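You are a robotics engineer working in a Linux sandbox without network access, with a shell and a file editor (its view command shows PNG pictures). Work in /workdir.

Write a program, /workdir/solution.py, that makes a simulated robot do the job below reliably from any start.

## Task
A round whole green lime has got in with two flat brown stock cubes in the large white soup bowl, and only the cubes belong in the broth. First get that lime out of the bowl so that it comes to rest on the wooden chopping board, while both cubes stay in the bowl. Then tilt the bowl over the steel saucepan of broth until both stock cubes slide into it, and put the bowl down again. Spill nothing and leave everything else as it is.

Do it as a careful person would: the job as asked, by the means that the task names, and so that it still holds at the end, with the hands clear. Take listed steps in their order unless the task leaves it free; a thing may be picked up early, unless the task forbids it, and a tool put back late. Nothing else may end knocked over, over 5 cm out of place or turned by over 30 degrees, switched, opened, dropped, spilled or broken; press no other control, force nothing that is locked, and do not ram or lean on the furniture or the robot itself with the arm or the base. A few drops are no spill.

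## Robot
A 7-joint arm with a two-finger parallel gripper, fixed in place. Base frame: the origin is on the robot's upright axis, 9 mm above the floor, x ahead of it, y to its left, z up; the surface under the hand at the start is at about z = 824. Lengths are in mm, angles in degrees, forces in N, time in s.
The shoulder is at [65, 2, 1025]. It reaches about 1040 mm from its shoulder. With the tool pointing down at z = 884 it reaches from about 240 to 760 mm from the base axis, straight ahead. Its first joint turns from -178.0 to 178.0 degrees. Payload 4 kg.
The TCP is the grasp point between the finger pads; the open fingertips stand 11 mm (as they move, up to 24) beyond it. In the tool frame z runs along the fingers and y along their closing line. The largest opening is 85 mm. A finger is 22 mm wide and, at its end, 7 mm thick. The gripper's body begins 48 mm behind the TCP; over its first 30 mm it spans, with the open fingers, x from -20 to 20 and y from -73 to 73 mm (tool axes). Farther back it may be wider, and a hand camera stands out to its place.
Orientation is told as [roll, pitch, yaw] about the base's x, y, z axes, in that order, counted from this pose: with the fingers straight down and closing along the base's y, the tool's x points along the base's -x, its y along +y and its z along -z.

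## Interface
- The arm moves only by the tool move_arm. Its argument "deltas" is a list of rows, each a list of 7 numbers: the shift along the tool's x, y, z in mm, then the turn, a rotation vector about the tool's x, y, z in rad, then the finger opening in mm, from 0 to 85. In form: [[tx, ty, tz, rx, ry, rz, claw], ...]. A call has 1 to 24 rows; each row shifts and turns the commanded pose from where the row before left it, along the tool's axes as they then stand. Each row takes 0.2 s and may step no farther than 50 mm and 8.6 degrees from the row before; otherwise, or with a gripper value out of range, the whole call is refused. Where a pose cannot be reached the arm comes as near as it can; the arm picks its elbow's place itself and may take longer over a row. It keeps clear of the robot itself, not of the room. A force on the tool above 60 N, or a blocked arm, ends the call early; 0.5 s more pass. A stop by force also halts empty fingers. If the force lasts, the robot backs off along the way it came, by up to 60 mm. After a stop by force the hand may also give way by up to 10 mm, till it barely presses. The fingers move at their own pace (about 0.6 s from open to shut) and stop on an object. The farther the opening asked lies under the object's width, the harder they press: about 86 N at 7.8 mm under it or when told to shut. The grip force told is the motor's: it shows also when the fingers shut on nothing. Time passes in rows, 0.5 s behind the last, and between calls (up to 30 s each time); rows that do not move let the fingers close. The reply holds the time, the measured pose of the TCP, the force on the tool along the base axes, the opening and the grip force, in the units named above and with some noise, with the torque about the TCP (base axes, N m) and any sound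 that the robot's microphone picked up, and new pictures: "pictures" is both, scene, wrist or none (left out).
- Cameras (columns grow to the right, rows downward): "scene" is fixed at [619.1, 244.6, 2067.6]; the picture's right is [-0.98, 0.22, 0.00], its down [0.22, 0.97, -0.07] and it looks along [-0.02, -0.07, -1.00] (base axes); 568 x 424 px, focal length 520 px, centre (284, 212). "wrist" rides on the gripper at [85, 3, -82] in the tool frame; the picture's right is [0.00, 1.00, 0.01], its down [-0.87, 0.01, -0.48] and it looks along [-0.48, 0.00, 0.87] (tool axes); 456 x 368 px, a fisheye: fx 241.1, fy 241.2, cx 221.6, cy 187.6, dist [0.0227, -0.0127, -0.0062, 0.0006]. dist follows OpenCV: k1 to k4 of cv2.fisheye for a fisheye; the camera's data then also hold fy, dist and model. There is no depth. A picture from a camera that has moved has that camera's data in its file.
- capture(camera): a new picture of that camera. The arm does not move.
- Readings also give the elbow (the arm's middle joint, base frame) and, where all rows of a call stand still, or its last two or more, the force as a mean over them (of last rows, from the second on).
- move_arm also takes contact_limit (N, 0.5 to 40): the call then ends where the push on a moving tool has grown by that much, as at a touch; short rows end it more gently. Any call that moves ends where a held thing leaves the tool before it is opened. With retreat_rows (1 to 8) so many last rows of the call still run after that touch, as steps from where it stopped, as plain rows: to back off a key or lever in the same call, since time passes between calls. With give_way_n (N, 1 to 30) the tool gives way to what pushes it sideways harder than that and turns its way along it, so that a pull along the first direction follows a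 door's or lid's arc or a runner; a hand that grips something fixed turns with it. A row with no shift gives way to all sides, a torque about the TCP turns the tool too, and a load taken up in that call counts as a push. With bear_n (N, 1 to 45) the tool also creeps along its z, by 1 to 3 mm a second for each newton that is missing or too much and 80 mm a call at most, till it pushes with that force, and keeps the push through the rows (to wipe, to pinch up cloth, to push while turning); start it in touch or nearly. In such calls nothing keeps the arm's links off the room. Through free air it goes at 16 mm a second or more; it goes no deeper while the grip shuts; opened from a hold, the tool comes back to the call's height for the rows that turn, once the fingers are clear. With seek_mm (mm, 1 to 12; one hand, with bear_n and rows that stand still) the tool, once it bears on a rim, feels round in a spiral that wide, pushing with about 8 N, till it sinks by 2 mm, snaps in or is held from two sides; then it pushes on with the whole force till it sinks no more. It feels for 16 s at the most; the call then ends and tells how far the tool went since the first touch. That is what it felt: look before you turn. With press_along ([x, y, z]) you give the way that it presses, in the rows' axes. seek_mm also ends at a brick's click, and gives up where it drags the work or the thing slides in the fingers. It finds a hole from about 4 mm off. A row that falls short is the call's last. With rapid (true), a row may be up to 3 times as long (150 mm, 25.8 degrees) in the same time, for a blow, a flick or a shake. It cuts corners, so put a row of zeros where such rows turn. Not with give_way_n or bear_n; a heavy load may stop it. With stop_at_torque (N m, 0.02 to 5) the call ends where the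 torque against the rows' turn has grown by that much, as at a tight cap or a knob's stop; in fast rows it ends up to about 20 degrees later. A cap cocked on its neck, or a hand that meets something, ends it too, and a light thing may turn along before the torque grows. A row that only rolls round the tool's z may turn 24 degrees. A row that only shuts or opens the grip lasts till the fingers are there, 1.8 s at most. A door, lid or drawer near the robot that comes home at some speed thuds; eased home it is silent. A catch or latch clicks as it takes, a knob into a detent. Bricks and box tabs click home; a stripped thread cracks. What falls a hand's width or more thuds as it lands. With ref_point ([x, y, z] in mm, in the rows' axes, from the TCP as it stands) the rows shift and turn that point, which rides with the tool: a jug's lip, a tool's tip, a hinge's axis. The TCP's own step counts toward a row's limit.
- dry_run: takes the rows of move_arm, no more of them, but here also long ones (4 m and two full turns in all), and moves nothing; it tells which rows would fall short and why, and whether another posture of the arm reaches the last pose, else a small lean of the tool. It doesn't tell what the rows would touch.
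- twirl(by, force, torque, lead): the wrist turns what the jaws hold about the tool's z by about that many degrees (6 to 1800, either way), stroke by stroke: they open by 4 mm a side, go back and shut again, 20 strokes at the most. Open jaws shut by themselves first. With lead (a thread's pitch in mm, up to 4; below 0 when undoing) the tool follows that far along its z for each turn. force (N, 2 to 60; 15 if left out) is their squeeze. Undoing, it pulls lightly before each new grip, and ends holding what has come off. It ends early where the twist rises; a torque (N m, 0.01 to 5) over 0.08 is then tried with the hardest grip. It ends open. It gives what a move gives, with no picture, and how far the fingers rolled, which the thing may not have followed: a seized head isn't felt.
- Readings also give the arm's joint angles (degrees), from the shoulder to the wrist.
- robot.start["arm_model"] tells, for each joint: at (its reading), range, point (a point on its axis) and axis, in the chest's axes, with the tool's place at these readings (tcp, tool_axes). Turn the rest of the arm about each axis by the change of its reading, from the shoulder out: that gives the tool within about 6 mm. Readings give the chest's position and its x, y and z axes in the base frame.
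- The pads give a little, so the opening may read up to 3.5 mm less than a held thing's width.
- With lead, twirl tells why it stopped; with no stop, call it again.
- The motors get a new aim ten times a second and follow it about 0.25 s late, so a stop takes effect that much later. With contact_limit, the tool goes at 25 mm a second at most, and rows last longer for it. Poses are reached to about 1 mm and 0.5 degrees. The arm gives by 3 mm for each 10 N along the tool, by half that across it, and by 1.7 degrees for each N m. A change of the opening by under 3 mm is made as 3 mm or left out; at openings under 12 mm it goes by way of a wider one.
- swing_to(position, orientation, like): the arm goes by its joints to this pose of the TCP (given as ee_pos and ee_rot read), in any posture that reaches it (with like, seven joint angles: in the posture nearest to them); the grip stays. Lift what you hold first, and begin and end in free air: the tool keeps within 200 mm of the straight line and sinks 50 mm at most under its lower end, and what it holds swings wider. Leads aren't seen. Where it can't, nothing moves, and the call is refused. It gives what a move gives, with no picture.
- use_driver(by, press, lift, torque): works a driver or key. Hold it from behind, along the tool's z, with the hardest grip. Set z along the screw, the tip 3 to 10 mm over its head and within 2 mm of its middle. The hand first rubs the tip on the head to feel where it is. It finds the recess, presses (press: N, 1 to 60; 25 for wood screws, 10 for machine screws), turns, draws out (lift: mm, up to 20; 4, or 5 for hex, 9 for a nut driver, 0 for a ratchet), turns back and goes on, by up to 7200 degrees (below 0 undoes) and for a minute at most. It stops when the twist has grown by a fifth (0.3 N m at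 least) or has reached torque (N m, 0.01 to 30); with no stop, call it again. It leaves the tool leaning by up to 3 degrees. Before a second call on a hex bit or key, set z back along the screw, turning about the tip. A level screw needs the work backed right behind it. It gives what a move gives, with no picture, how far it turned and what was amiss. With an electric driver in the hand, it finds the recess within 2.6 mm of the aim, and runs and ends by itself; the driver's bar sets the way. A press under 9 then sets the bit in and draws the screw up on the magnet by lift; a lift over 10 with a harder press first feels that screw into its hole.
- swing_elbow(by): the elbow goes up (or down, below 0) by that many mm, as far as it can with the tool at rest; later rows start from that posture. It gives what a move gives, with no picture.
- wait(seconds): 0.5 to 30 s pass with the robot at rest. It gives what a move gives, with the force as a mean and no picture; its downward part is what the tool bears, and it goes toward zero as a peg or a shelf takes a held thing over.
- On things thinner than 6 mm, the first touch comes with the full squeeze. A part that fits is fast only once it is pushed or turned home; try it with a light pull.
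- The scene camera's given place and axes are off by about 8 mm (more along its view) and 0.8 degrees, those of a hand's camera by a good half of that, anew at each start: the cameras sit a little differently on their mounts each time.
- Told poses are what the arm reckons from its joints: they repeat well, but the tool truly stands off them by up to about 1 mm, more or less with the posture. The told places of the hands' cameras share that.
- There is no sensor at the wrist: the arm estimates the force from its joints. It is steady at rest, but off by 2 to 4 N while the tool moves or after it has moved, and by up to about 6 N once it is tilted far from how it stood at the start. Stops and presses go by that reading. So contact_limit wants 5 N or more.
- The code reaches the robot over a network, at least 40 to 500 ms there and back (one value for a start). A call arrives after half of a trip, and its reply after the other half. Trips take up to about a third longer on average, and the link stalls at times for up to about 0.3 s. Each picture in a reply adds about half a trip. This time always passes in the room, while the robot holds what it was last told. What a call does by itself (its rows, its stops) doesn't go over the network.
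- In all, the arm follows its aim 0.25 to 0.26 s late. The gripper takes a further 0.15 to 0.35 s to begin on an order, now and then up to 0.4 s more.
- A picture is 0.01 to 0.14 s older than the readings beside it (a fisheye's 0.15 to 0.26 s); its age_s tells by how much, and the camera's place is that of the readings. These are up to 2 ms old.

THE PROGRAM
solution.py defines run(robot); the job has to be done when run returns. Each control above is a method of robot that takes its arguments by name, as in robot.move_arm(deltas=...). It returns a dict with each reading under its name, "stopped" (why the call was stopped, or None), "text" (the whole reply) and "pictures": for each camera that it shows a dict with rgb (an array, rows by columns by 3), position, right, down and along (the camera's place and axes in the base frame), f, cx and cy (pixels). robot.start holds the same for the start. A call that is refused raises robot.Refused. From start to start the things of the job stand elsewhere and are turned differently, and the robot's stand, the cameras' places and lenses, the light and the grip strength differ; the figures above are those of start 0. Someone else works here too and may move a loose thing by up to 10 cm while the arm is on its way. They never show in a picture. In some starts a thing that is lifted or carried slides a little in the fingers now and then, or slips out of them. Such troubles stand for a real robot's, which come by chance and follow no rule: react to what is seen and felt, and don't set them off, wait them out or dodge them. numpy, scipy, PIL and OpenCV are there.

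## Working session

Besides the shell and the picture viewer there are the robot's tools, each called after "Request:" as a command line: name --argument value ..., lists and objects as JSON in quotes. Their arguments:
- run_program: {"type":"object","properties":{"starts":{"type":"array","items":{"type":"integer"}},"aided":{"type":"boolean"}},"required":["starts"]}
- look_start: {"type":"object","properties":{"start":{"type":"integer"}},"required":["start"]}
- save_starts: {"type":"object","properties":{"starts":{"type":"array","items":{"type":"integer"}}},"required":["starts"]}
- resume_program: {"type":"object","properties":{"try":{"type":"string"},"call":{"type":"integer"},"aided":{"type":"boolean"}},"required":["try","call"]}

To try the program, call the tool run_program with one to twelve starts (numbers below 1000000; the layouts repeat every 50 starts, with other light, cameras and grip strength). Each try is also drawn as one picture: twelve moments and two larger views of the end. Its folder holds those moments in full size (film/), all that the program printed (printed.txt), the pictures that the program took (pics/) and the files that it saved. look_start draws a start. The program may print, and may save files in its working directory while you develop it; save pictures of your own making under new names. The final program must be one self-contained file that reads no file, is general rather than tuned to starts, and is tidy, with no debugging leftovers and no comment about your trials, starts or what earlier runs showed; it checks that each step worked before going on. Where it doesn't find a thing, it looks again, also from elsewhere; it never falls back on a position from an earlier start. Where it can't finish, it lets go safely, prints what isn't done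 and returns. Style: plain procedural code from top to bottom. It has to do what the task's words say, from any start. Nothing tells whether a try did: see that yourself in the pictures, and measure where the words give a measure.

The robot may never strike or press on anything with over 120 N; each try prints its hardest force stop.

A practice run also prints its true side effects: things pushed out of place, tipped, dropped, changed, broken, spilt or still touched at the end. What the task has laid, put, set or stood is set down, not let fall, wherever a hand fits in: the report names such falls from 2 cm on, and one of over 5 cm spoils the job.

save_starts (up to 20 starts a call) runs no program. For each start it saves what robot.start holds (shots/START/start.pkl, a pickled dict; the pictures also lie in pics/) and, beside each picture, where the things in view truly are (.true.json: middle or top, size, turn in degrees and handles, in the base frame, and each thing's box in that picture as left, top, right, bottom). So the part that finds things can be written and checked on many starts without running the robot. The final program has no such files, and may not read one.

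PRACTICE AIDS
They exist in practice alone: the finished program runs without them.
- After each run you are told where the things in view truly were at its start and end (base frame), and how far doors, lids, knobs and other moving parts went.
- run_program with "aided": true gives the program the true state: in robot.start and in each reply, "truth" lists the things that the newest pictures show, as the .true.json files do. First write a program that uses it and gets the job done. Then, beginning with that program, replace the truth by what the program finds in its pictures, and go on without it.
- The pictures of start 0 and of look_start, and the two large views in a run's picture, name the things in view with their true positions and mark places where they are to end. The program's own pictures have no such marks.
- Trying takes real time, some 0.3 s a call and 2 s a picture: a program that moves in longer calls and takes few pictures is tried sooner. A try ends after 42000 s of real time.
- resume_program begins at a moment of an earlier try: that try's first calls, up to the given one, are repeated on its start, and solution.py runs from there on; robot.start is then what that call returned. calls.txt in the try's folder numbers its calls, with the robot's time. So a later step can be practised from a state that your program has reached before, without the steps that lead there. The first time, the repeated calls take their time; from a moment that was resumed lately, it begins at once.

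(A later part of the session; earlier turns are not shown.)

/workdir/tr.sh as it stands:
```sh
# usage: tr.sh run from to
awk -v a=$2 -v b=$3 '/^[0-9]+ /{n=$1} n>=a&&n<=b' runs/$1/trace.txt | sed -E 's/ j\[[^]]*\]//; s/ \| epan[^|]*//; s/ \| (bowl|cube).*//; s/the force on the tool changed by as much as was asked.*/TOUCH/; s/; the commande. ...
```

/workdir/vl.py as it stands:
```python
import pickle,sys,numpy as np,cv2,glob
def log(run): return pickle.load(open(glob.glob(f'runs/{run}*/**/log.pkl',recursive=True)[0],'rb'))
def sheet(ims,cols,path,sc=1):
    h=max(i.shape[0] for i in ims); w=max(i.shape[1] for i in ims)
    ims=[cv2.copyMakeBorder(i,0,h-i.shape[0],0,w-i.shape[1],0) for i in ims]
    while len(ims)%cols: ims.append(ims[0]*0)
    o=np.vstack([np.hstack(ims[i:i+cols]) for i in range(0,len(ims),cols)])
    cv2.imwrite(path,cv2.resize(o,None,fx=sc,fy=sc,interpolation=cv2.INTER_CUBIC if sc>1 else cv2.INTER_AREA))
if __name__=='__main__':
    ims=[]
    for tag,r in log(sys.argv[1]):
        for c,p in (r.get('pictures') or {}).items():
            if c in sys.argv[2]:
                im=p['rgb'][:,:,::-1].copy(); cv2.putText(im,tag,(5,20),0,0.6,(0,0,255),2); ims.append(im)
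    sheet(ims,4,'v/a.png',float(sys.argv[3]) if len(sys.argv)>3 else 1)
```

Request:
run_program --starts '[5,10,12,13,17,51,52,54,56,57,58,59]' --aided true

```text
start 5: the program ran to its end; ended at 165 s after 54 calls; force stops 0; side effects: none; picture: runs/026_start5/film.png
truly, at the start (base frame, mm): lime middle [358.0, 124.0, 872.0], turned -86.0 degrees; chopping board top [634.0, 60.0, 854.0], turned -80.0 degrees; soup bowl middle [358.0, 145.0, 865.0], turned -89.0 degrees; saucepan middle [496.0, 409.0, 887.0], turned 155.0 degrees; stock cube middle [374.0, 145.0, 847.0], turned -89.0 degrees; stock cube middle [342.0, 145.0, 847.0], turned -89.0 degrees; spring onion middle [511.0, 109.0, 862.0], turned -80.0 degrees; spring onion middle [551.0, 98.0, 862.0], turned -80.0 degrees; teaspoon middle [556.0, 204.0, 861.0], turned 1.0 degrees; four zone key middle [266.0, 398.0, 838.0], slid to -0.0 (shut 0.0, open 1.0)
truly, at the end (base frame, mm): lime middle [728.0, -42.0, 877.0], turned -93.0 degrees; chopping board top [634.0, 60.0, 854.0], turned -80.0 degrees; soup bowl middle [360.0, 142.0, 865.0], turned -89.0 degrees; saucepan middle [496.0, 409.0, 887.0], turned 155.0 degrees; lime half middle [734.0, 82.0, 895.0], turned -80.0 degrees; spring onion leaf middle [631.0, 5.0, 863.0], turned to 0.0 degrees (shut -70.0, open 70.0); spring onion leaf middle [616.0, -2.0, 862.0], turned to 0.0 degrees (shut -70.0, open 70.0); spring onion leaf middle [621.0, 5.0, 857.0], turned to 0.0 degrees (shut -70.0, open 70.0); spring onion leaf middle [628.0, 31.0, 858.0], turned to 0.0 degrees (shut -70.0, open 70.0); glass citrus juicer middle [729.0, 76.0, 878.0], turned 141.0 degrees; spring onion leaf middle [589.0, 6.0,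 858.0], turned to 0.0 degrees (shut -70.0, open 70.0); spring onion leaf middle [595.0, 14.0, 857.0], turned to -0.0 degrees (shut -70.0, open 70.0); garlic clove middle [715.0, -234.0, 847.0], turned -69.0 degrees; oak chopping board middle [634.0, 60.0, 844.0], turned -80.0 degrees; garlic clove middle [666.0, -251.0, 847.0], turned -124.0 degrees; side plate middle [691.0, -253.0, 843.0], turned -89.0 degrees
truly, parts that move: four zone key slides from 0 (shut) to 1 (open) mm: -0 at the start, -0 to -0 on the way, -0 at the end; spring onion leaf turns from -70 (shut) to 70 (open) degrees: 0 at the start, 0 to 0 on the way, 0 at the end; spring onion leaf turns from -70 (shut) to 70 (open) degrees: -0 at the start, -0 to -0 on the way, -0 at the end; spring onion leaf turns from -70 (shut) to 70 (open) degrees: -0 at the start, -0 to -0 on the way, 0 at the end; spring onion leaf turns from -70 (shut) to 70 (open) degrees: 0 at the start, 0 to 0 on the way, 0 at the end; spring onion leaf turns from -70 (shut) to 70 (open) degrees: -0 at the start, -0 to -0 on the way, 0 at the end; spring onion leaf turns from -70 (shut) to 70 (open) degrees: -0 at the start, -0 to -0 on the way, 0 at the end; top utensil unit drawer slides from 0 (shut) to 439 (open) mm: 0 at the start, 0 to 0 on the way, 0 at the end

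start 10: the program ran to its end; ended at 151 s after 51 calls; force stops 0; side effects: none; picture: runs/026_start10/film.png
truly, at the start (base frame, mm): lime middle [120.0, -345.0, 875.0], turned -175.0 degrees; chopping board top [95.0, -624.0, 856.0], turned -173.0 degrees; soup bowl middle [143.0, -343.0, 867.0], turned -175.0 degrees; saucepan middle [532.0, -526.0, 890.0], turned -9.0 degrees; stock cube middle [146.0, -359.0, 848.0], turned -175.0 degrees; stock cube middle [143.0, -327.0, 848.0], turned -173.0 degrees; spring onion middle [152.0, -503.0, 864.0], turned -173.0 degrees; spring onion leaf middle [44.0, -575.0, 860.0], turned to 0.0 degrees (shut -70.0, open 70.0); spring onion middle [139.0, -543.0, 864.0], turned -173.0 degrees; spring onion leaf middle [51.0, -582.0, 859.0], turned to 0.0 degrees (shut -70.0, open 70.0); spring onion leaf middle [34.0, -602.0, 864.0], turned to -0.1 degrees (shut -70.0, open 70.0); spring onion leaf middle [40.0, -618.0, 865.0], turned to -0.1 degrees (shut -70.0, open 70.0); spring onion leaf middle [41.0, -608.0, 859.0], turned to -0.1 degrees (shut -70.0, open 70.0)
truly, at the end (base frame, mm): lime middle [-52.0, -563.0, 881.0], turned 161.0 degrees; chopping board top [95.0, -624.0, 856.0], turned -173.0 degrees; soup bowl middle [142.0, -345.0, 867.0], turned -166.0 degrees; saucepan middle [532.0, -526.0, 890.0], turned -9.0 degrees; spring onion leaf middle [34.0, -602.0, 864.0], turned to -0.0 degrees (shut -70.0, open 70.0); spring onion leaf middle [44.0, -575.0, 860.0], turned to 0.0 degrees (shut -70.0, open 70.0); spring onion leaf middle [40.0, -618.0, 866.0], turned to -0.0 degrees (shut -70.0, open 70.0); spring onion leaf middle [51.0, -582.0, 859.0], turned to 0.0 degrees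 (shut -70.0, open 70.0); spring onion leaf middle [41.0, -608.0, 859.0], turned to -0.0 degrees (shut -70.0, open 70.0); lemongrass stalk middle [-175.0, -503.0, 840.0], turned -71.0 degrees; spring onion leaf middle [66.0, -616.0, 860.0], turned to -0.0 degrees (shut -70.0, open 70.0); lemongrass stalk middle [-225.0, -513.0, 840.0], turned -83.0 degrees; oak chopping board middle [95.0, -624.0, 846.0], turned -173.0 degrees; small garnish bowl middle [-294.0, -554.0, 853.0], turned -175.0 degrees; spring onion middle [139.0, -543.0, 864.0], turned -173.0 degrees; garlic clove middle [-232.0, -687.0, 848.0], turned 150.0 degrees
truly, parts that move: spring onion leaf turns from -70 (shut) to 70 (open) degrees: 0 at the start, 0 to 0 on the way, 0 at the end; spring onion leaf turns from -70 (shut) to 70 (open) degrees: 0 at the start, 0 to 0 on the way, 0 at the end; spring onion leaf turns from -70 (shut) to 70 (open) degrees: -0.1 at the start, -0.1 to -0 on the way, -0 at the end; spring onion leaf turns from -70 (shut) to 70 (open) degrees: -0.1 at the start, -0.1 to -0 on the way, -0 at the end; spring onion leaf turns from -70 (shut) to 70 (open) degrees: -0.1 at the start, -0.1 to -0 on the way, -0 at the end; spring onion leaf turns from -70 (shut) to 70 (open) degrees: 0 at the start, 0 to 0 on the way, -0 at the end; four zone key slides from 0 (shut) to 1 (open) mm: -0 at the start, -0 to -0 on the way, -0 at the end; top utensil unit drawer slides from 0 (shut) to 445 (open) mm: 0 at the start, 0 to 0 on the way, 0 at the end

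start 12: the program ran to its end; ended at 155 s after 51 calls; force stops 0; side effects: none; picture: runs/026_start12/film.png
truly, at the start (base frame, mm): lime middle [394.0, 134.0, 904.0], turned -90.0 degrees; chopping board top [679.0, 57.0, 888.0], turned -73.0 degrees; soup bowl middle [394.0, 156.0, 899.0], turned -91.0 degrees; saucepan middle [610.0, 556.0, 922.0], turned 82.0 degrees; stock cube middle [412.0, 160.0, 880.0], turned -92.0 degrees; stock cube middle [377.0, 160.0, 880.0], turned -88.0 degrees; lemongrass stalk middle [507.0, -145.0, 872.0], turned -36.0 degrees; pressed lime half middle [470.0, -293.0, 882.0], turned -21.0 degrees; lemongrass stalk middle [548.0, -237.0, 872.0], turned -10.0 degrees; spring onion middle [548.0, 92.0, 896.0], turned -73.0 degrees
truly, at the end (base frame, mm): lime middle [646.0, -105.0, 910.0], turned -89.0 degrees; chopping board top [679.0, 57.0, 888.0], turned -73.0 degrees; soup bowl middle [399.0, 155.0, 899.0], turned -85.0 degrees; saucepan middle [610.0, 556.0, 922.0], turned 82.0 degrees; spring onion leaf middle [668.0, -8.0, 896.0], turned to 0.0 degrees (shut -70.0, open 70.0); spring onion leaf middle [639.0, -4.0, 892.0], turned to 0.0 degrees (shut -70.0, open 70.0); spring onion leaf middle [683.0, 0.0, 897.0], turned to 0.0 degrees (shut -70.0, open 70.0); spring onion leaf middle [645.0, 5.0, 891.0], turned to 0.0 degrees (shut -70.0, open 70.0); spring onion leaf middle [673.0, -1.0, 891.0], turned to 0.0 degrees (shut -70.0, open 70.0); lemongrass stalk middle [507.0, -145.0, 872.0], turned -36.0 degrees; lemongrass stalk middle [548.0, -237.0, 872.0], turned -10.0 degrees; garlic clove middle [702.0, -260.0, 880.0], turned -126.0 degrees; spring onion leaf middle [676.0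, 26.0, 892.0], turned to 0.0 degrees (shut -70.0, open 70.0); garlic clove middle [753.0, -243.0, 881.0], turned -71.0 degrees; small garnish bowl middle [561.0, -308.0, 885.0], turned -91.0 degrees; side plate middle [728.0, -262.0, 877.0], turned -91.0 degrees
truly, parts that move: spring onion leaf turns from -70 (shut) to 70 (open) degrees: 0 at the start, 0 to 0 on the way, 0 at the end; spring onion leaf turns from -70 (shut) to 70 (open) degrees: 0 at the start, 0 to 0 on the way, 0 at the end; spring onion leaf turns from -70 (shut) to 70 (open) degrees: 0 at the start, 0 to 0 on the way, 0 at the end; spring onion leaf turns from -70 (shut) to 70 (open) degrees: -0 at the start, -0 to -0 on the way, 0 at the end; spring onion leaf turns from -70 (shut) to 70 (open) degrees: 0 at the start, 0 to 0 on the way, 0 at the end; four zone key slides from 0 (shut) to 1 (open) mm: -0 at the start, -0 to -0 on the way, -0 at the end; three zone key slides from 0 (shut) to 1 (open) mm: -0 at the start, -0 to -0 on the way, -0 at the end; spring onion leaf turns from -70 (shut) to 70 (open) degrees: 0 at the start, 0 to 0 on the way, 0 at the end

start 13: the program ran to its end; ended at 158 s after 56 calls; force stops 0; side effects: none; picture: runs/026_start13/film.png
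truly, at the start (base frame, mm): lime middle [367.0, 136.0, 864.0], turned -86.0 degrees; chopping board top [651.0, 92.0, 847.0], turned -96.0 degrees; soup bowl middle [365.0, 159.0, 858.0], turned -86.0 degrees; saucepan middle [568.0, 551.0, 880.0], turned 88.0 degrees; stock cube middle [382.0, 160.0, 840.0], turned -87.0 degrees; stock cube middle [349.0, 158.0, 840.0], turned -85.0 degrees; lemongrass stalk middle [505.0, -142.0, 831.0], turned -3.0 degrees; lemongrass stalk middle [498.0, -192.0, 831.0], turned -9.0 degrees; pressed lime half middle [472.0, -269.0, 842.0], turned -16.0 degrees
truly, at the end (base frame, mm): lime middle [706.0, -43.0, 869.0], turned -90.0 degrees; chopping board top [651.0, 92.0, 847.0], turned -96.0 degrees; soup bowl middle [368.0, 158.0, 858.0], turned -96.0 degrees; saucepan middle [568.0, 551.0, 880.0], turned 88.0 degrees; lime half middle [753.0, 85.0, 888.0], turned -97.0 degrees; spring onion leaf middle [633.0, 40.0, 857.0], turned to -0.0 degrees (shut -70.0, open 70.0); spring onion leaf middle [616.0, 38.0, 855.0], turned to -0.0 degrees (shut -70.0, open 70.0); spring onion leaf middle [624.0, 43.0, 850.0], turned to -0.0 degrees (shut -70.0, open 70.0); garlic clove middle [742.0, -199.0, 841.0], turned -66.0 degrees; garlic clove middle [693.0, -220.0, 839.0], turned -121.0 degrees; spring onion leaf middle [637.0, 66.0, 851.0], turned to -0.0 degrees (shut -70.0, open 70.0); glass citrus juicer middle [746.0, 80.0, 871.0], turned 125.0 degrees; spring onion leaf middle [593.0, 53.0, 851.0], turned to 0.0 degrees (shut -70.0, open 70.0); spring onion leaf middle [601.0, 59.0, 850.0], turned to 0.0 degrees (shut -70.0, open 70.0); side plate middle [718.0, -220.0, 836.0], turned -86.0 degrees; garlic clove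 middle [731.0, -234.0, 840.0], turned 44.0 degrees
truly, parts that move: spring onion leaf turns from -70 (shut) to 70 (open) degrees: 0 at the start, 0 to 0 on the way, 0 at the end; spring onion leaf turns from -70 (shut) to 70 (open) degrees: 0 at the start, 0 to 0 on the way, 0 at the end; spring onion leaf turns from -70 (shut) to 70 (open) degrees: -0 at the start, -0 to -0 on the way, -0 at the end; spring onion leaf turns from -70 (shut) to 70 (open) degrees: -0 at the start, -0 to -0 on the way, -0 at the end; spring onion leaf turns from -70 (shut) to 70 (open) degrees: -0 at the start, -0 to -0 on the way, -0 at the end; spring onion leaf turns from -70 (shut) to 70 (open) degrees: -0 at the start, -0 to -0 on the way, -0 at the end; top utensil unit drawer slides from 0 (shut) to 438 (open) mm: 0 at the start, 0 to 0 on the way, 0 at the end; four zone key slides from 0 (shut) to 1 (open) mm: -0 at the start, -0 to -0 on the way, -0 at the end

start 17: the program ran to its end; ended at 138 s after 54 calls; force stops 0; side effects: whole lime broken; picture: runs/026_start17/film.png
truly, at the start (base frame, mm): lime middle [376.0, 123.0, 871.0], turned -92.0 degrees; chopping board top [644.0, 45.0, 861.0], turned -90.0 degrees; soup bowl middle [375.0, 141.0, 872.0], turned -91.0 degrees; saucepan middle [606.0, 523.0, 894.0], turned 81.0 degrees; stock cube middle [391.0, 149.0, 853.0], turned -96.0 degrees; stock cube middle [360.0, 150.0, 853.0], turned -86.0 degrees; spring onion middle [530.0, 117.0, 868.0], turned -90.0 degrees; four zone key middle [292.0, 402.0, 845.0], slid to -0.0 (shut 0.0, open 1.0)
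truly, at the end (base frame, mm): lime middle [713.0, -91.0, 882.0], turned -93.0 degrees; chopping board top [644.0, 45.0, 861.0], turned -90.0 degrees; soup bowl middle [377.0, 142.0, 872.0], turned -94.0 degrees; saucepan middle [606.0, 523.0, 894.0], turned 81.0 degrees; spring onion leaf middle [631.0, -9.0, 870.0], turned to 0.0 degrees (shut -70.0, open 70.0); spring onion leaf middle [614.0, -13.0, 868.0], turned to -0.0 degrees (shut -70.0, open 70.0); lime half middle [748.0, 48.0, 901.0], turned -91.0 degrees; spring onion leaf middle [621.0, -7.0, 863.0], turned to 0.0 degrees (shut -70.0, open 70.0); spring onion leaf middle [632.0, 17.0, 864.0], turned to 0.0 degrees (shut -70.0, open 70.0); spring onion leaf middle [588.0, 0.0, 865.0], turned to 0.0 degrees (shut -70.0, open 70.0); spring onion leaf middle [596.0, 7.0, 864.0], turned to 0.0 degrees (shut -70.0, open 70.0); garlic clove middle [723.0, -256.0, 853.0], turned -71.0 degrees; garlic clove middle [673.0, -272.0, 853.0], turned -126.0 degrees; glass citrus juicer middle [741.0, 43.0, 884.0], turned 131.0 degrees; side plate middle [698.0, -275.0, 849.0], turned -91.0 degrees; garlic clove middle [710.0, -290.0, 853.0], turned 39.0 degrees
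truly, parts that move: four zone key slides from 0 (shut) to 1 (open) mm: -0 at the start, -0 to -0 on the way, -0 at the end; spring onion leaf turns from -70 (shut) to 70 (open) degrees: 0 at the start, 0 to 0 on the way, 0 at the end; spring onion leaf turns from -70 (shut) to 70 (open) degrees: 0 at the start, 0 to 0 on the way, 0 at the end; spring onion leaf turns from -70 (shut) to 70 (open) degrees: -0.1 at the start, -0.1 to -0 on the way, -0 at the end; spring onion leaf turns from -70 (shut) to 70 (open) degrees: 0.1 at the start, 0 to 0.1 on the way, 0 at the end; spring onion leaf turns from -70 (shut) to 70 (open) degrees: -0.1 at the start, -0.1 to -0 on the way, 0 at the end; spring onion leaf turns from -70 (shut) to 70 (open) degrees: -0.1 at the start, -0.1 to -0 on the way, 0 at the end; three zone key slides from 0 (shut) to 1 (open) mm: -0 at the start, -0 to -0 on the way, -0 at the end

start 51: the program ran to its end; ended at 153 s after 52 calls; force stops 0; side effects: none; picture: runs/026_start51/film.png
truly, at the start (base frame, mm): lime middle [376.0, 189.0, 871.0], turned -84.0 degrees; chopping board top [656.0, 162.0, 858.0], turned -72.0 degrees; soup bowl middle [373.0, 211.0, 869.0], turned -83.0 degrees; saucepan middle [466.0, 532.0, 891.0], turned 178.0 degrees; stock cube middle [389.0, 215.0, 850.0], turned -84.0 degrees; stock cube middle [357.0, 211.0, 850.0], turned -83.0 degrees; four zone key middle [255.0, 453.0, 842.0], slid to -0.0 (shut 0.0, open 1.0); three zone key middle [250.0, 495.0, 842.0], slid to -0.0 (shut 0.0, open 1.0); two zone key middle [245.0, 536.0, 842.0], slid to -0.0 (shut 0.0, open 1.0)
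truly, at the end (base frame, mm): lime middle [626.0, 8.0, 878.0], turned -95.0 degrees; chopping board top [656.0, 162.0, 858.0], turned -72.0 degrees; soup bowl middle [375.0, 209.0, 869.0], turned -68.0 degrees; saucepan middle [466.0, 532.0, 891.0], turned 178.0 degrees; spring onion leaf middle [646.0, 98.0, 865.0], turned to -0.0 degrees (shut -70.0, open 70.0); spring onion leaf middle [661.0, 107.0, 867.0], turned to -0.0 degrees (shut -70.0, open 70.0); spring onion leaf middle [618.0, 102.0, 862.0], turned to 0.0 degrees (shut -70.0, open 70.0); spring onion leaf middle [651.0, 106.0, 860.0], turned to -0.0 degrees (shut -70.0, open 70.0); spring onion leaf middle [623.0, 111.0, 861.0], turned to 0.0 degrees (shut -70.0, open 70.0); spring onion leaf middle [653.0, 132.0, 861.0], turned to -0.0 degrees (shut -70.0, open 70.0); lemongrass stalk middle [524.0, -98.0, 841.0], turned 0.0 degrees; lemongrass stalk middle [574.0, -143.0, 841.0], turned 14.0 degrees; garlic clove middle [722.0, -150.0, 850.0], turned -118.0 degrees; garlic clove middle [770.0, -127.0, 850.0], turned -63.0 degrees; side plate middle [747.0, -149.0, 846.0], turned -83.0 degrees; small garnish bowl middle [592.0, -214.0, 854.0], turned -83.0 degrees
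truly, parts that move: four zone key slides from 0 (shut) to 1 (open) mm: -0 at the start, -0 to -0 on the way, -0 at the end; three zone key slides from 0 (shut) to 1 (open) mm: -0 at the start, -0 to -0 on the way, -0 at the end; two zone key slides from 0 (shut) to 1 (open) mm: -0 at the start, -0 to -0 on the way, -0 at the end; spring onion leaf turns from -70 (shut) to 70 (open) degrees: 0 at the start, 0 to 0 on the way, 0 at the end; spring onion leaf turns from -70 (shut) to 70 (open) degrees: 0 at the start, 0 to 0 on the way, 0 at the end; spring onion leaf turns from -70 (shut) to 70 (open) degrees: -0 at the start, -0 to -0 on the way, -0 at the end; spring onion leaf turns from -70 (shut) to 70 (open) degrees: 0 at the start, 0 to 0 on the way, -0 at the end; spring onion leaf turns from -70 (shut) to 70 (open) degrees: -0 at the start, -0 to -0 on the way, -0 at the end

start 52: the program ran to its end; ended at 147 s after 57 calls; force stops 0; side effects: none; picture: runs/026_start52/film.png
truly, at the start (base frame, mm): lime middle [403.0, 60.0, 874.0], turned -94.0 degrees; chopping board top [662.0, -9.0, 859.0], turned -93.0 degrees; soup bowl middle [405.0, 83.0, 870.0], turned -93.0 degrees; saucepan middle [556.0, 404.0, 893.0], turned 158.0 degrees; stock cube middle [422.0, 84.0, 851.0], turned -94.0 degrees; stock cube middle [388.0, 86.0, 851.0], turned -93.0 degrees; four zone key middle [331.0, 347.0, 843.0], slid to -0.0 (shut 0.0, open 1.0); three zone key middle [333.0, 389.0, 843.0], slid to -0.0 (shut 0.0, open 1.0); two zone key middle [336.0, 431.0, 843.0], slid to -0.0 (shut 0.0, open 1.0); one zone key middle [338.0, 473.0, 843.0], slid to -0.0 (shut 0.0, open 1.0); plus key middle [342.0, 538.0, 843.0], slid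 to -0.0 (shut 0.0, open 1.0)
truly, at the end (base frame, mm): lime middle [726.0, -141.0, 880.0], turned -94.0 degrees; chopping board top [662.0, -9.0, 859.0], turned -93.0 degrees; soup bowl middle [416.0, 79.0, 870.0], turned -100.0 degrees; saucepan middle [556.0, 404.0, 893.0], turned 158.0 degrees; lime half middle [766.0, -10.0, 900.0], turned -93.0 degrees; spring onion leaf middle [646.0, -62.0, 868.0], turned to -0.0 degrees (shut -70.0, open 70.0); spring onion leaf middle [629.0, -65.0, 867.0], turned to -0.0 degrees (shut -70.0, open 70.0); spring onion leaf middle [637.0, -60.0, 862.0], turned to -0.0 degrees (shut -70.0, open 70.0); spring onion leaf middle [649.0, -36.0, 863.0], turned to -0.0 degrees (shut -70.0, open 70.0); glass citrus juicer middle [759.0, -15.0, 883.0], turned 128.0 degrees; garlic clove middle [740.0, -328.0, 852.0], turned -73.0 degrees; spring onion leaf middle [604.0, -51.0, 863.0], turned to 0.0 degrees (shut -70.0, open 70.0); spring onion leaf middle [613.0, -45.0, 862.0], turned to 0.0 degrees (shut -70.0, open 70.0); garlic clove middle [689.0, -342.0, 851.0], turned -128.0 degrees; side plate middle [714.0, -345.0, 848.0], turned -93.0 degrees; oak chopping board middle [662.0, -9.0, 849.0], turned -93.0 degrees
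truly, parts that move: four zone key slides from 0 (shut) to 1 (open) mm: -0 at the start, -0 to -0 on the way, -0 at the end; three zone key slides from 0 (shut) to 1 (open) mm: -0 at the start, -0 to -0 on the way, -0 at the end; two zone key slides from 0 (shut) to 1 (open) mm: -0 at the start, -0 to -0 on the way, -0 at the end; one zone key slides from 0 (shut) to 1 (open) mm: -0 at the start, -0 to -0 on the way, -0 at the end; plus key slides from 0 (shut) to 1 (open) mm: -0 at the start, -0 to -0 on the way, -0 at the end; spring onion leaf turns from -70 (shut) to 70 (open) degrees: 0 at the start, 0 to 0 on the way, 0 at the end; spring onion leaf turns from -70 (shut) to 70 (open) degrees: 0 at the start, 0 to 0 on the way, 0 at the end; spring onion leaf turns from -70 (shut) to 70 (open) degrees: -0.1 at the start, -0.1 to -0 on the way, -0 at the end

start 54: the program ran to its end; ended at 180 s after 68 calls; force stops 0; side effects: none; picture: runs/026_start54/film.png
truly, at the start (base frame, mm): lime middle [426.0, 117.0, 906.0], turned -91.0 degrees; chopping board top [711.0, 39.0, 887.0], turned -77.0 degrees; soup bowl middle [427.0, 139.0, 899.0], turned -91.0 degrees; saucepan middle [592.0, 507.0, 922.0], turned 140.0 degrees; stock cube middle [444.0, 141.0, 879.0], turned -91.0 degrees; stock cube middle [410.0, 142.0, 879.0], turned -90.0 degrees; four zone key middle [340.0, 404.0, 871.0], slid to -0.0 (shut 0.0, open 1.0); three zone key middle [341.0, 447.0, 871.0], slid to -0.0 (shut 0.0, open 1.0)
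truly, at the end (base frame, mm): lime middle [663.0, -126.0, 911.0], turned -98.0 degrees; chopping board top [711.0, 39.0, 887.0], turned -77.0 degrees; soup bowl middle [429.0, 139.0, 899.0], turned -89.0 degrees; saucepan middle [592.0, 507.0, 922.0], turned 140.0 degrees; spring onion leaf middle [695.0, -26.0, 895.0], turned to -0.0 degrees (shut -70.0, open 70.0); spring onion leaf middle [667.0, -19.0, 891.0], turned to 0.0 degrees (shut -70.0, open 70.0); lemongrass stalk middle [536.0, -202.0, 871.0], turned -6.0 degrees; lemongrass stalk middle [588.0, -253.0, 871.0], turned 4.0 degrees; spring onion leaf middle [673.0, -11.0, 890.0], turned to 0.0 degrees (shut -70.0, open 70.0); spring onion leaf middle [711.0, -18.0, 897.0], turned to -0.0 degrees (shut -70.0, open 70.0); spring onion leaf middle [701.0, -19.0, 890.0], turned to -0.0 degrees (shut -70.0, open 70.0); spring onion leaf middle [706.0, 8.0, 891.0], turned to 0.0 degrees (shut -70.0, open 70.0); small garnish bowl middle [592.0, -329.0, 884.0], turned -91.0 degrees; garlic clove middle [735.0, -282.0, 880.0], turned -126.0 degrees; pressed lime half middle [501.0, -313.0, 881.0], turned -21.0 degrees; garlic clove middle [786.0, -265.0, 880.0], turned -71.0 degrees
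truly, parts that move: four zone key slides from 0 (shut) to 1 (open) mm: -0 at the start, -0 to -0 on the way, -0 at the end; three zone key slides from 0 (shut) to 1 (open) mm: -0 at the start, -0 to -0 on the way, -0 at the end; spring onion leaf turns from -70 (shut) to 70 (open) degrees: 0 at the start, 0 to 0 on the way, 0 at the end; spring onion leaf turns from -70 (shut) to 70 (open) degrees: 0 at the start, 0 to 0 on the way, 0 at the end; spring onion leaf turns from -70 (shut) to 70 (open) degrees: 0 at the start, 0 to 0 on the way, 0 at the end; spring onion leaf turns from -70 (shut) to 70 (open) degrees: -0.1 at the start, -0.1 to -0 on the way, -0 at the end; spring onion leaf turns from -70 (shut) to 70 (open) degrees: -0 at the start, -0 to -0 on the way, -0 at the end; spring onion leaf turns from -70 (shut) to 70 (open) degrees: -0 at the start, -0 to -0 on the way, -0 at the end

start 56: the program ran to its end; ended at 153 s after 57 calls; force stops 0; side effects: none; picture: runs/026_start56/film.png
truly, at the start (base frame, mm): lime middle [352.0, 50.0, 916.0], turned -95.0 degrees; chopping board top [614.0, -53.0, 895.0], turned -86.0 degrees; soup bowl middle [352.0, 50.0, 907.0], turned -95.0 degrees; saucepan middle [548.0, 399.0, 930.0], turned 72.0 degrees; stock cube middle [336.0, 52.0, 888.0], turned -95.0 degrees; spring onion middle [493.0, 13.0, 903.0], turned -86.0 degrees; spring onion middle [533.0, -3.0, 903.0], turned -87.0 degrees; teaspoon middle [551.0, 105.0, 902.0], turned -6.0 degrees; ginger piece middle [599.0, 35.0, 907.0], turned -86.0 degrees; spring onion leaf middle [560.0, -103.0, 900.0], turned to 0.0 degrees (shut -70.0, open 70.0); spring onion leaf middle [568.0, -95.0, 899.0], turned to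 0.0 degrees (shut -70.0, open 70.0); spring onion leaf middle [604.0, -82.0, 899.0], turned to 0.0 degrees (shut -70.0, open 70.0); spring onion leaf middle [587.0, -114.0, 904.0], turned to -0.1 degrees (shut -70.0, open 70.0); four zone key middle [281.0, 321.0, 879.0], slid to -0.0 (shut 0.0, open 1.0); small sauce bowl middle [671.0, 60.0, 913.0], turned -86.0 degrees
truly, at the end (base frame, mm): lime middle [695.0, -188.0, 919.0], turned -103.0 degrees; chopping board top [614.0, -53.0, 895.0], turned -86.0 degrees; soup bowl middle [354.0, 48.0, 907.0], turned -101.0 degrees; saucepan middle [548.0, 399.0, 930.0], turned 72.0 degrees; spring onion leaf middle [604.0, -109.0, 905.0], turned to -0.0 degrees (shut -70.0, open 70.0); spring onion leaf middle [587.0, -114.0, 904.0], turned to -0.0 degrees (shut -70.0, open 70.0); lime half middle [720.0, -42.0, 937.0], turned -87.0 degrees; spring onion leaf middle [594.0, -108.0, 898.0], turned to -0.0 degrees (shut -70.0, open 70.0); spring onion leaf middle [604.0, -82.0, 899.0], turned to 0.0 degrees (shut -70.0, open 70.0); spring onion leaf middle [560.0, -103.0, 900.0], turned to 0.0 degrees (shut -70.0, open 70.0); spring onion leaf middle [568.0, -95.0, 899.0], turned to 0.0 degrees (shut -70.0, open 70.0); glass citrus juicer middle [714.0, -48.0, 920.0], turned 135.0 degrees; garlic clove middle [686.0, -376.0, 889.0], turned -75.0 degrees; garlic clove middle [633.0, -389.0, 887.0], turned -130.0 degrees; oak chopping board middle [614.0, -53.0, 885.0], turned -86.0 degrees; side plate middle [659.0, -393.0, 884.0], turned -95.0 degrees
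truly, parts that move: spring onion leaf turns from -70 (shut) to 70 (open) degrees: 0 at the start, 0 to 0 on the way, 0 at the end; spring onion leaf turns from -70 (shut) to 70 (open) degrees: 0 at the start, 0 to 0 on the way, 0 at the end; spring onion leaf turns from -70 (shut) to 70 (open) degrees: 0 at the start, 0 to 0 on the way, 0 at the end; spring onion leaf turns from -70 (shut) to 70 (open) degrees: -0.1 at the start, -0.1 to -0 on the way, -0 at the end; four zone key slides from 0 (shut) to 1 (open) mm: -0 at the start, -0 to -0 on the way, -0 at the end; spring onion leaf turns from -70 (shut) to 70 (open) degrees: -0.1 at the start, -0.1 to -0 on the way, -0 at the end; spring onion leaf turns from -70 (shut) to 70 (open) degrees: -0.1 at the start, -0.1 to -0 on the way, -0 at the end; top utensil unit drawer slides from 0 (shut) to 456 (open) mm: 0 at the start, 0 to 0 on the way, 0 at the end

start 57: the program ran to its end; ended at 152 s after 54 calls; force stops 0; side effects: none; picture: runs/026_start57/film.png
truly, at the start (base frame, mm): lime middle [395.0, 118.0, 896.0], turned -85.0 degrees; chopping board top [663.0, 57.0, 884.0], turned -87.0 degrees; soup bowl middle [393.0, 135.0, 895.0], turned -87.0 degrees; saucepan middle [509.0, 504.0, 918.0], turned 175.0 degrees; stock cube middle [407.0, 145.0, 876.0], turned -93.0 degrees; stock cube middle [378.0, 144.0, 876.0], turned -75.0 degrees; spring onion middle [544.0, 123.0, 892.0], turned -87.0 degrees; teaspoon middle [602.0, 213.0, 891.0], turned -6.0 degrees; four zone key middle [287.0, 390.0, 868.0], slid to -0.0 (shut 0.0, open 1.0); spring onion middle [583.0, 107.0, 892.0], turned -87.0 degrees; three zone key middle [284.0, 433.0, 868.0], slid to -0.0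 (shut 0.0, open 1.0); ginger piece middle [649.0, 144.0, 894.0], turned -87.0 degrees; two zone key middle [282.0, 475.0, 868.0], slid to -0.0 (shut 0.0, open 1.0)
truly, at the end (base frame, mm): lime middle [731.0, -67.0, 906.0], turned -96.0 degrees; chopping board top [663.0, 57.0, 884.0], turned -87.0 degrees; soup bowl middle [393.0, 134.0, 895.0], turned -83.0 degrees; saucepan middle [509.0, 504.0, 918.0], turned 175.0 degrees; spring onion leaf middle [653.0, 1.0, 893.0], turned to -0.0 degrees (shut -70.0, open 70.0); spring onion leaf middle [636.0, -3.0, 892.0], turned to -0.0 degrees (shut -70.0, open 70.0); lime half middle [767.0, 66.0, 925.0], turned -87.0 degrees; spring onion leaf middle [643.0, 3.0, 886.0], turned to -0.0 degrees (shut -70.0, open 70.0); spring onion leaf middle [653.0, 28.0, 888.0], turned to -0.0 degrees (shut -70.0, open 70.0); spring onion leaf middle [610.0, 8.0, 888.0], turned to 0.0 degrees (shut -70.0, open 70.0); spring onion leaf middle [617.0, 15.0, 887.0], turned to 0.0 degrees (shut -70.0, open 70.0); garlic clove middle [777.0, -236.0, 876.0], turned -67.0 degrees; garlic clove middle [727.0, -257.0, 876.0], turned -122.0 degrees; glass citrus juicer middle [762.0, 61.0, 908.0], turned 134.0 degrees; side plate middle [752.0, -257.0, 872.0], turned -87.0 degrees; oak chopping board middle [663.0, 57.0, 873.0], turned -87.0 degrees
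truly, parts that move: four zone key slides from 0 (shut) to 1 (open) mm: -0 at the start, -0 to -0 on the way, -0 at the end; three zone key slides from 0 (shut) to 1 (open) mm: -0 at the start, -0 to -0 on the way, -0 at the end; two zone key slides from 0 (shut) to 1 (open) mm: -0 at the start, -0 to -0 on the way, -0 at the end; spring onion leaf turns from -70 (shut) to 70 (open) degrees: 0 at the start, 0 to 0 on the way, 0 at the end; spring onion leaf turns from -70 (shut) to 70 (open) degrees: 0 at the start, 0 to 0 on the way, 0 at the end; spring onion leaf turns from -70 (shut) to 70 (open) degrees: -0 at the start, -0 to -0 on the way, -0 at the end; spring onion leaf turns from -70 (shut) to 70 (open) degrees: 0 at the start, 0 to 0 on the way, -0 at the end; spring onion leaf turns from -70 (shut) to 70 (open) degrees: -0 at the start, -0 to -0 on the way, -0 at the end

start 58: the program ran to its end; ended at 138 s after 52 calls; force stops 0; side effects: none; picture: runs/026_start58/film.png
truly, at the start (base frame, mm): lime middle [416.0, 141.0, 881.0], turned -89.0 degrees; chopping board top [693.0, 103.0, 867.0], turned -92.0 degrees; soup bowl middle [414.0, 162.0, 878.0], turned -87.0 degrees; saucepan middle [532.0, 514.0, 901.0], turned 148.0 degrees; stock cube middle [431.0, 168.0, 859.0], turned -90.0 degrees; stock cube middle [396.0, 165.0, 859.0], turned -87.0 degrees; four zone key middle [313.0, 415.0, 851.0], slid to -0.0 (shut 0.0, open 1.0); three zone key middle [311.0, 457.0, 851.0], slid to -0.0 (shut 0.0, open 1.0); two zone key middle [309.0, 499.0, 851.0], slid to -0.0 (shut 0.0, open 1.0); one zone key middle [307.0, 541.0, 851.0], slid to -0.0 (shut 0.0, open 1.0)
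truly, at the end (base frame, mm): lime middle [741.0, -30.0, 888.0], turned -92.0 degrees; chopping board top [693.0, 103.0, 867.0], turned -92.0 degrees; soup bowl middle [416.0, 161.0, 878.0], turned -67.0 degrees; saucepan middle [532.0, 514.0, 901.0], turned 148.0 degrees; spring onion leaf middle [679.0, 50.0, 876.0], turned to 0.0 degrees (shut -70.0, open 70.0); spring onion leaf middle [662.0, 47.0, 875.0], turned to 0.0 degrees (shut -70.0, open 70.0); lime half middle [797.0, 103.0, 908.0], turned -93.0 degrees; spring onion leaf middle [669.0, 52.0, 870.0], turned to 0.0 degrees (shut -70.0, open 70.0); spring onion leaf middle [681.0, 76.0, 871.0], turned to 0.0 degrees (shut -70.0, open 70.0); spring onion leaf middle [637.0, 60.0, 871.0], turned to 0.0 degrees (shut -70.0, open 70.0); spring onion leaf middle [645.0, 67.0, 870.0], turned to 0.0 degrees (shut -70.0, open 70.0); garlic clove middle [789.0, -208.0, 860.0], turned -67.0 degrees; garlic clove middle [740.0, -227.0, 859.0], turned -122.0 degrees; glass citrus juicer middle [790.0, 98.0, 891.0], turned 129.0 degrees; side plate middle [765.0, -228.0, 856.0], turned -87.0 degrees; garlic clove middle [778.0, -243.0, 860.0], turned 43.0 degrees
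truly, parts that move: four zone key slides from 0 (shut) to 1 (open) mm: -0 at the start, -0 to -0 on the way, -0 at the end; three zone key slides from 0 (shut) to 1 (open) mm: -0 at the start, -0 to -0 on the way, -0 at the end; two zone key slides from 0 (shut) to 1 (open) mm: -0 at the start, -0 to -0 on the way, -0 at the end; one zone key slides from 0 (shut) to 1 (open) mm: -0 at the start, -0 to -0 on the way, -0 at the end; spring onion leaf turns from -70 (shut) to 70 (open) degrees: 0 at the start, 0 to 0 on the way, 0 at the end; spring onion leaf turns from -70 (shut) to 70 (open) degrees: 0 at the start, 0 to 0 on the way, 0 at the end; spring onion leaf turns from -70 (shut) to 70 (open) degrees: -0.1 at the start, -0.1 to -0.1 on the way, -0.1 at the end; spring onion leaf turns from -70 (shut) to 70 (open) degrees: -0.1 at the start, -0.1 to -0 on the way, 0 at the end

start 59: the program ran to its end; ended at 144 s after 52 calls; force stops 0; side effects: none; picture: runs/026_start59/film.png
truly, at the start (base frame, mm): lime middle [370.0, 56.0, 881.0], turned -92.0 degrees; chopping board top [642.0, -26.0, 864.0], turned -94.0 degrees; soup bowl middle [371.0, 77.0, 875.0], turned -92.0 degrees; saucepan middle [569.0, 386.0, 897.0], turned 169.0 degrees; stock cube middle [388.0, 81.0, 856.0], turned -92.0 degrees; stock cube middle [354.0, 83.0, 856.0], turned -89.0 degrees; four zone key middle [289.0, 335.0, 848.0], slid to -0.0 (shut 0.0, open 1.0); three zone key middle [290.0, 376.0, 848.0], slid to -0.0 (shut 0.0, open 1.0); two zone key middle [291.0, 418.0, 848.0], slid to -0.0 (shut 0.0, open 1.0); spring onion middle [534.0, 53.0, 872.0], turned -94.0 degrees; teaspoon middle [602.0, 134.0, 871.0], turned -14.0 degrees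; one zone key middle [292.0, 460.0, 848.0], slid to -0.0 (shut 0.0, open 1.0); spring onion middle [570.0, 33.0, 872.0], turned -94.0 degrees
truly, at the end (base frame, mm): lime middle [701.0, -156.0, 887.0], turned -93.0 degrees; chopping board top [642.0, -26.0, 864.0], turned -94.0 degrees; soup bowl middle [374.0, 73.0, 875.0], turned -93.0 degrees; saucepan middle [569.0, 386.0, 897.0], turned 169.0 degrees; spring onion leaf middle [625.0, -79.0, 873.0], turned to -0.0 degrees (shut -70.0, open 70.0); lime half middle [744.0, -30.0, 905.0], turned -95.0 degrees; spring onion leaf middle [608.0, -81.0, 872.0], turned to -0.0 degrees (shut -70.0, open 70.0); spring onion leaf middle [615.0, -76.0, 867.0], turned to -0.0 degrees (shut -70.0, open 70.0); spring onion leaf middle [628.0, -53.0, 868.0], turned to -0.0 degrees (shut -70.0, open 70.0); garlic clove middle [715.0, -318.0, 857.0], turned -72.0 degrees; spring onion leaf middle [584.0, -67.0, 868.0], turned to 0.0 degrees (shut -70.0, open 70.0); spring onion leaf middle [592.0, -61.0, 867.0], turned to 0.0 degrees (shut -70.0, open 70.0); garlic clove middle [664.0, -334.0, 857.0], turned -127.0 degrees; glass citrus juicer middle [738.0, -35.0, 887.0], turned 127.0 degrees; side plate middle [690.0, -337.0, 853.0], turned -92.0 degrees; garlic clove middle [701.0, -352.0, 857.0], turned 38.0 degrees
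truly, parts that move: four zone key slides from 0 (shut) to 1 (open) mm: -0 at the start, -0 to -0 on the way, -0 at the end; three zone key slides from 0 (shut) to 1 (open) mm: -0 at the start, -0 to -0 on the way, -0 at the end; two zone key slides from 0 (shut) to 1 (open) mm: -0 at the start, -0 to -0 on the way, -0 at the end; one zone key slides from 0 (shut) to 1 (open) mm: -0 at the start, -0 to -0 on the way, -0 at the end; spring onion leaf turns from -70 (shut) to 70 (open) degrees: 0 at the start, 0 to 0 on the way, 0 at the end; spring onion leaf turns from -70 (shut) to 70 (open) degrees: 0 at the start, 0 to 0 on the way, 0 at the end; spring onion leaf turns from -70 (shut) to 70 (open) degrees: -0.1 at the start, -0.1 to -0 on the way, -0 at the end; spring onion leaf turns from -70 (shut) to 70 (open) degrees: 0 at the start, 0 to 0 on the way, -0 at the end
```

```bash
cd /workdir && sh tr.sh 026_start17 7 27 | cut -c1-200; echo; echo ======; sh tr.sh 026_start54 10 36 | cut -c1-170
```

```text
7 measure_bowl t15 [ 394. 96. 1001.7] F[-2 1 0] w85.3 g0 P T lime [376 123 871] t36
 spot_bowl -> (0.82 [374. 139.6 916.5 67.4])
 fit_rim_and_mount -> ([375.3 141.2 903.2 70.2] [ 0.5 -5.9 3.1 0. -0. -0. ] 0.23)
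 measure_bowl -> None
8 measure_lime t16 [341.4 78.3 990.7] F[0 1 2] w85.3 g0 P T lime [376 123 871] t36
9 measure_lime t18 [441.4 106.7 989.4] F[0 1 0] w85.3 g0 P T lime [376 123 871] t36
 fit_lime -> {mid=[376.3 124.6 871.3] rad=19.57 yaw=78.33 slo=9.50 mis=0.47}
 measure_lime -> {mid=[376.3 124.6 871.3] rad=19.57 yaw=78.33 slo=9.50 mis=0.47}
 lies_on_board -> False
 free_spot -> ([673.3 -84.8 860.4] 60.17)
 free_spot -> ([593.3 155.2 860.4] 43.91)
 free_spot -> ([591.3 155.2 860.4] 43.27)
 free_spot -> ([673.3 -84.8 860.4] 60.17)
10 find_board t21 [ 649.2 -109.1 1058.3] F[0 1 0] w85.3 g0 P T lime [376 123 871] t36
 free_spot -> ([711.3 -92.8 860.4] 60.00)
 find_board -> ([711.3 -92.8 860.4] <pic>)
11 locate_bowl t24 [393. 98.6 997.2] F[-1 0 0] w85.3 g0 P T lime [376 123 871] t36
 spot_bowl -> (0.78 [376.3 140.2 903.2 70.2])
 locate_bowl -> <pic>
12 grip_lime t26 [376.9 124.8 959.3] F[-1 1 -1] w50.0 g0 P T lime [376 123 871] t36
13 grip_lime t30 [376.6 124. 883.3] F[0 1 1] w50.5 g0 T lime [376 123 871] t36
14 squeeze_lime t31 [376.6 123.9 884.2] F[0 2 1] w41.6 g1 T lime [377 123 871] t36
15 squeeze_lime t34 [376.5 123.8 883.8] F[0 1 0] w40.0 g0 ['stopped in row 3: the held thing left the tool T lime [377 123 871] t36
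16 squeeze_lime t35 [376.5 123.8 883.8] F[0 1 0] w38.9 g0 T lime [377 123 871] t36
17 squeeze_lime t37 [376.5 123.8 884. ] F[0 1 0] w37.5 g9 T lime [377 123 871] t35
 squeeze_lime -> True
 grip_lime -> True
18 carry_lime t40 [524. 28.8 943.4] F[ 0 1 -1] w37.5 g9 T lime [524 28 930] t36
19 carry_lime t44 [710.7 -92.9 913.7] F[-1 1 1] w37.5 g9 P T lime [711 -93 900] t35
 holds_lime -> True
 board_shift -> 2.83
20 lower_to_touch t46 [712.1 -92.2 892.2] F[-1 1 4] w37.5 g8 T lime [713 -91 882] t22
 lower_to_touch -> None
21 release_lime t48 [712.1 -92.2 892.1] F[-1 0 1] w42.4 g0 T lime [713 -91 882] t22
22 release_lime t50 [712.1 -92.2 892.1] F[-1 0 1] w52.4 g0 T lime [713 -91 882] t22
 release_lime -> None
 carry_lime -> None
23 t51 [710.9 -92.7 944.7] F[ 0 0 -1] w52.4 g0 T lime [713 -91 882] t22
24 measure_lime t52 [ 650.8 -126.2 995.4] F[-1 2 2] w85.3 g0 P T lime [713 -91 882] t22
25 measure_lime t54 [ 739.1 -137.9 1002.5] F[-1 0 0] w85.3 g0 P T lime [713 -91 882] t22
 fit_lime -> {mid=[712.3 -91.9 879.2] rad=19.46 yaw=84.02 slo=-2.58 mis=0.41}
 measure_lime -> {mid=[712.3 -91.9 879.2] rad=19.46 yaw=84.02 slo=-2.58 mis=0.41}
 lies_on_board -> True T lime [713 -91 882] t22
 spot_pan -> (0.84 [569.7 438.9 943.3 91.6])
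27 locate_pan t58 [ 523.8 358.6 1104.1] F[1 1 0] w85.3 g0 P T lime [713 -91 882] t22
 spot_pan -> (0.63 [581.7 430.9 943.3 91.6])

======

10 find_board t24 [ 645.6 -139.4 1084.2] F[ 0 -2 -2] w85.2 g0 P T lime [426 117 906] t13
 free_spot -> ([ 663.6 -127.6 887.1] 50.64)
 find_board -> ([ 663.6 -127.6 887.1] <pic>)
11 locate_bowl t27 [ 439.7 94.8 1022. ] F[ 2 1 -1] w85.2 g0 P T lime [426 117 906] t13
 spot_bowl -> (0.79 [428.6 137.4 930.9 71.8])
 locate_bowl -> <pic>
12 grip_lime t29 [427.3 116.9 984.8] F[0 1 0] w58.5 g0 P T lime [426 117 906] t13
13 grip_lime t33 [426. 117.4 909.3] F[1 2 0] w58.0 g0 T lime [426 117 906] t13
14 squeeze_lime t35 [425.9 117.3 909.6] F[1 2 0] w49.1 g0 T lime [427 122 901] t29
15 squeeze_lime t37 [425.9 117.3 909.7] F[0 2 0] w48.5 g3 T lime [426 122 901] t29
16 squeeze_lime t39 [425.9 117.3 909.8] F[0 2 0] w48.5 g4 T lime [427 122 901] t29
17 squeeze_lime t40 [426. 117.1 910. ] F[0 2 0] w47.9 g7 T lime [426 122 901] t29
 squeeze_lime -> True
 grip_lime -> True
18 carry_lime t46 [ 663.2 -128.4 935.2] F[ 1 0 -1] w47.9 g7 P T lime [ 664 -123 926] t30
 holds_lime -> True
 board_shift -> 0.00
19 lower_to_touch t49 [ 663.2 -127.3 922.1] F[ 2 0 -1] w47.9 g7 ['stopped in row 9: TOUCH T lime [ 664 -122 914] t25
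20 lower_to_touch t50 [ 663.8 -128.1 919.4] F[2 0 0] w47.9 g8 ['stopped in row 4: TOUCH T lime [ 665 -122 912] t15
 lower_to_touch -> None
21 release_lime t52 [ 663.5 -128. 919.1] F[ 2 -1 -2] w53.2 g0 T lime [ 664 -114 911] t0
22 release_lime t54 [ 663.5 -128.1 919.1] F[ 2 -1 -2] w63.2 g0 T lime [ 664 -114 911] t0
 release_lime -> None
 carry_lime -> None
23 t56 [ 662.8 -128. 974.6] F[ 2 -2 -1] w63.6 g0 T lime [ 664 -114 911] t0
24 measure_lime t57 [ 596.6 -156.2 1022.5] F[ 1 -2 -1] w85.2 g0 P T lime [ 664 -114 911] t0
25 measure_lime t59 [ 697.3 -163.5 1027.6] F[ 1 -1 -2] w85.2 g0 P T lime [ 664 -114 911] t0
 fit_lime -> {mid=[ 665.1 -115.3 908.9] rad=24.58 yaw=77.84 slo=-12.29 mis=0.62}
 measure_lime -> {mid=[ 665.1 -115.3 908.9] rad=24.58 yaw=77.84 slo=-12.29 mis=0.62}
 lies_on_board -> False
26 grip_lime t60 [ 664.8 -115.5 989.4] F[1 1 0] w60.4 g0 P T lime [ 664 -114 911] t0
27 grip_lime t64 [ 665.1 -115.6 913.3] F[ 0 -1 0] w60.4 g0 T lime [ 664 -114 911] t0
28 squeeze_lime t66 [ 665.3 -115.8 914. ] F[ 0 -1 0] w51.2 g0 T lime [ 664 -114 911] t0
29 squeeze_lime t68 [ 665.3 -115.8 913.9] F[-1 -1 0] w49.1 g0 T lime [ 665 -114 911] t1
30 squeeze_lime t70 [ 665.4 -115.8 914. ] F[ 0 -1 0] w48.8 g3 T lime [ 665 -114 911] t0
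31 squeeze_lime t71 [ 665.4 -115.8 914.1] F[ 0 -1 0] w48.5 g4 ['stopped in row 2: the held thing left the tool T lime [ 665 -114 911] t0
32 squeeze_lime t73 [ 665.3 -115.8 914.3] F[ 0 -1 1] w47.9 g6 T lime [ 665 -114 911] t0
 squeeze_lime -> True
 grip_lime -> True
33 carry_lime t75 [ 663.8 -127.6 937.3] F[ 1 1 -1] w47.9 g7 P T lime [ 664 -126 934] t0
 holds_lime -> True
 board_shift -> 0.00
34 lower_to_touch t78 [ 663.7 -127.8 914.4] F[ 0 -2 -1] w47.9 g7 T lime [ 664 -126 911] t0
 lower_to_touch -> None
35 release_lime t80 [ 663.7 -127.9 915.1] F[ 0 0 -1] w53.2 g0 T lime [ 663 -126 911] t0
36 release_lime t82 [ 663.7 -127.9 915.1] F[ 0 0 -1] w63.2 g0 T lime [ 663 -126 911] t0
 release_lime -> None
 carry_lime -> None
```

```bash
cd /workdir && cat > sq.py <<'EOF'
from vl import *
import os,re
for pre in sys.argv[1:]:
  for d in sorted(glob.glob(f'runs/{pre}*')):
    n=os.path.basename(d); L=log(n+'/')
    tr=open(d+'/trace.txt').read()
    out=[]
    for tag,r in L:
        if 'squeeze' in tag: out.append('%.1f/%.1f%s'%(r['width'],r['grip_force'],'!' if r['stopped'] else ''))
        elif 'carry_lime' in tag and 'width' in r: out.append('c%.1f/%.1f'%(r['width'],r['grip_force']))
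        elif 'grip_lime' in tag and not r.get('pictures'): out.append('[%.1f]'%(r['width']-11))
    print(n,re.findall(r'measure_lime -> .*rad=([\d.]+)',tr),' '.join(out))
EOF
python3 sq.py 022 026; python3 - <<'EOF'
from vl import *
L=log('026_start17')
for i in (14,15,16,17): print(L[i][1]['text'].replace('\n',' | ')[:330]); print()
print([t for t in L[0][1]['truth'] if t['name']=='lime'])
EOF
```

```text
t: 31.2 | ee_pos: [376.6, 123.9, 884.2] | ee_rot: [0.2, -0.1, -101.6] | contact_force: [0.0, 1.6, 1.3] | mean force: [-0.17, 1.45, 1.09] | ft_torque: [-0.39, -0.06, 0.23] | width: 41.6 | grip_force: 1.4 | joint angles: [23.7, 17.5, 3.0, 120.0, -1.1, 42.3, 58.4] | elbow: [179.0, 45.9, 1426.1] | joints allow a turn about the tool'

t: 33.6 | ee_pos: [376.5, 123.8, 883.8] | ee_rot: [0.2, -0.1, -101.5] | contact_force: [0.1, 0.7, -0.2] | mean force: [-0.11, 1.26, 1.36] | ft_torque: [-0.29, -0.07, 0.27] | width: 40.0 | grip_force: 0.4 | joint angles: [23.7, 17.6, 3.0, 120.1, -1.1, 42.2, 58.4] | elbow: [179.0, 45.9, 1426.1] | joints allow a turn about the tool

t: 35.2 | ee_pos: [376.5, 123.8, 883.8] | ee_rot: [0.2, -0.1, -101.5] | contact_force: [-0.1, 0.7, -0.2] | mean force: [0.06, 0.68, -0.27] | ft_torque: [-0.27, -0.08, 0.25] | width: 38.9 | grip_force: 0.4 | joint angles: [23.7, 17.6, 3.0, 120.1, -1.1, 42.2, 58.4] | elbow: [179.0, 45.9, 1426.1] | joints allow a turn about the too

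t: 36.6 | ee_pos: [376.5, 123.8, 884.0] | ee_rot: [0.2, -0.1, -101.5] | contact_force: [0.1, 0.7, 0.3] | mean force: [0.05, 0.66, 0.05] | ft_torque: [-0.3, -0.08, 0.26] | width: 37.5 | grip_force: 8.9 | joint angles: [23.7, 17.6, 3.0, 120.1, -1.1, 42.3, 58.4] | elbow: [179.0, 45.9, 1426.1] | joints allow a turn about the tool's 

[{'name': 'lime', 'centre': [376.0, 123.0, 871.0], 'size': [51.0, 42.0, 41.0], 'yaw': -92.0, 'tilt': 36, 'foot_top_z': [839.0, 903.0]}]Traceback (most recent call last):
  File "/workdir/sq.py", line 5, in <module>
    n=os.path.basename(d); L=log(n+'/')
                             ~~~^^^^^^^
  File "/workdir/vl.py", line 2, in log
    def log(run): return pickle.load(open(glob.glob(f'runs/{run}*/**/log.pkl',recursive=True)[0],'rb'))
                                          ~~~~~~~~~~~~~~~~~~~~~~~~~~~~~~~~~~~~~~~~~~~~~~~~~~~^^^
IndexError: list index out of range
```

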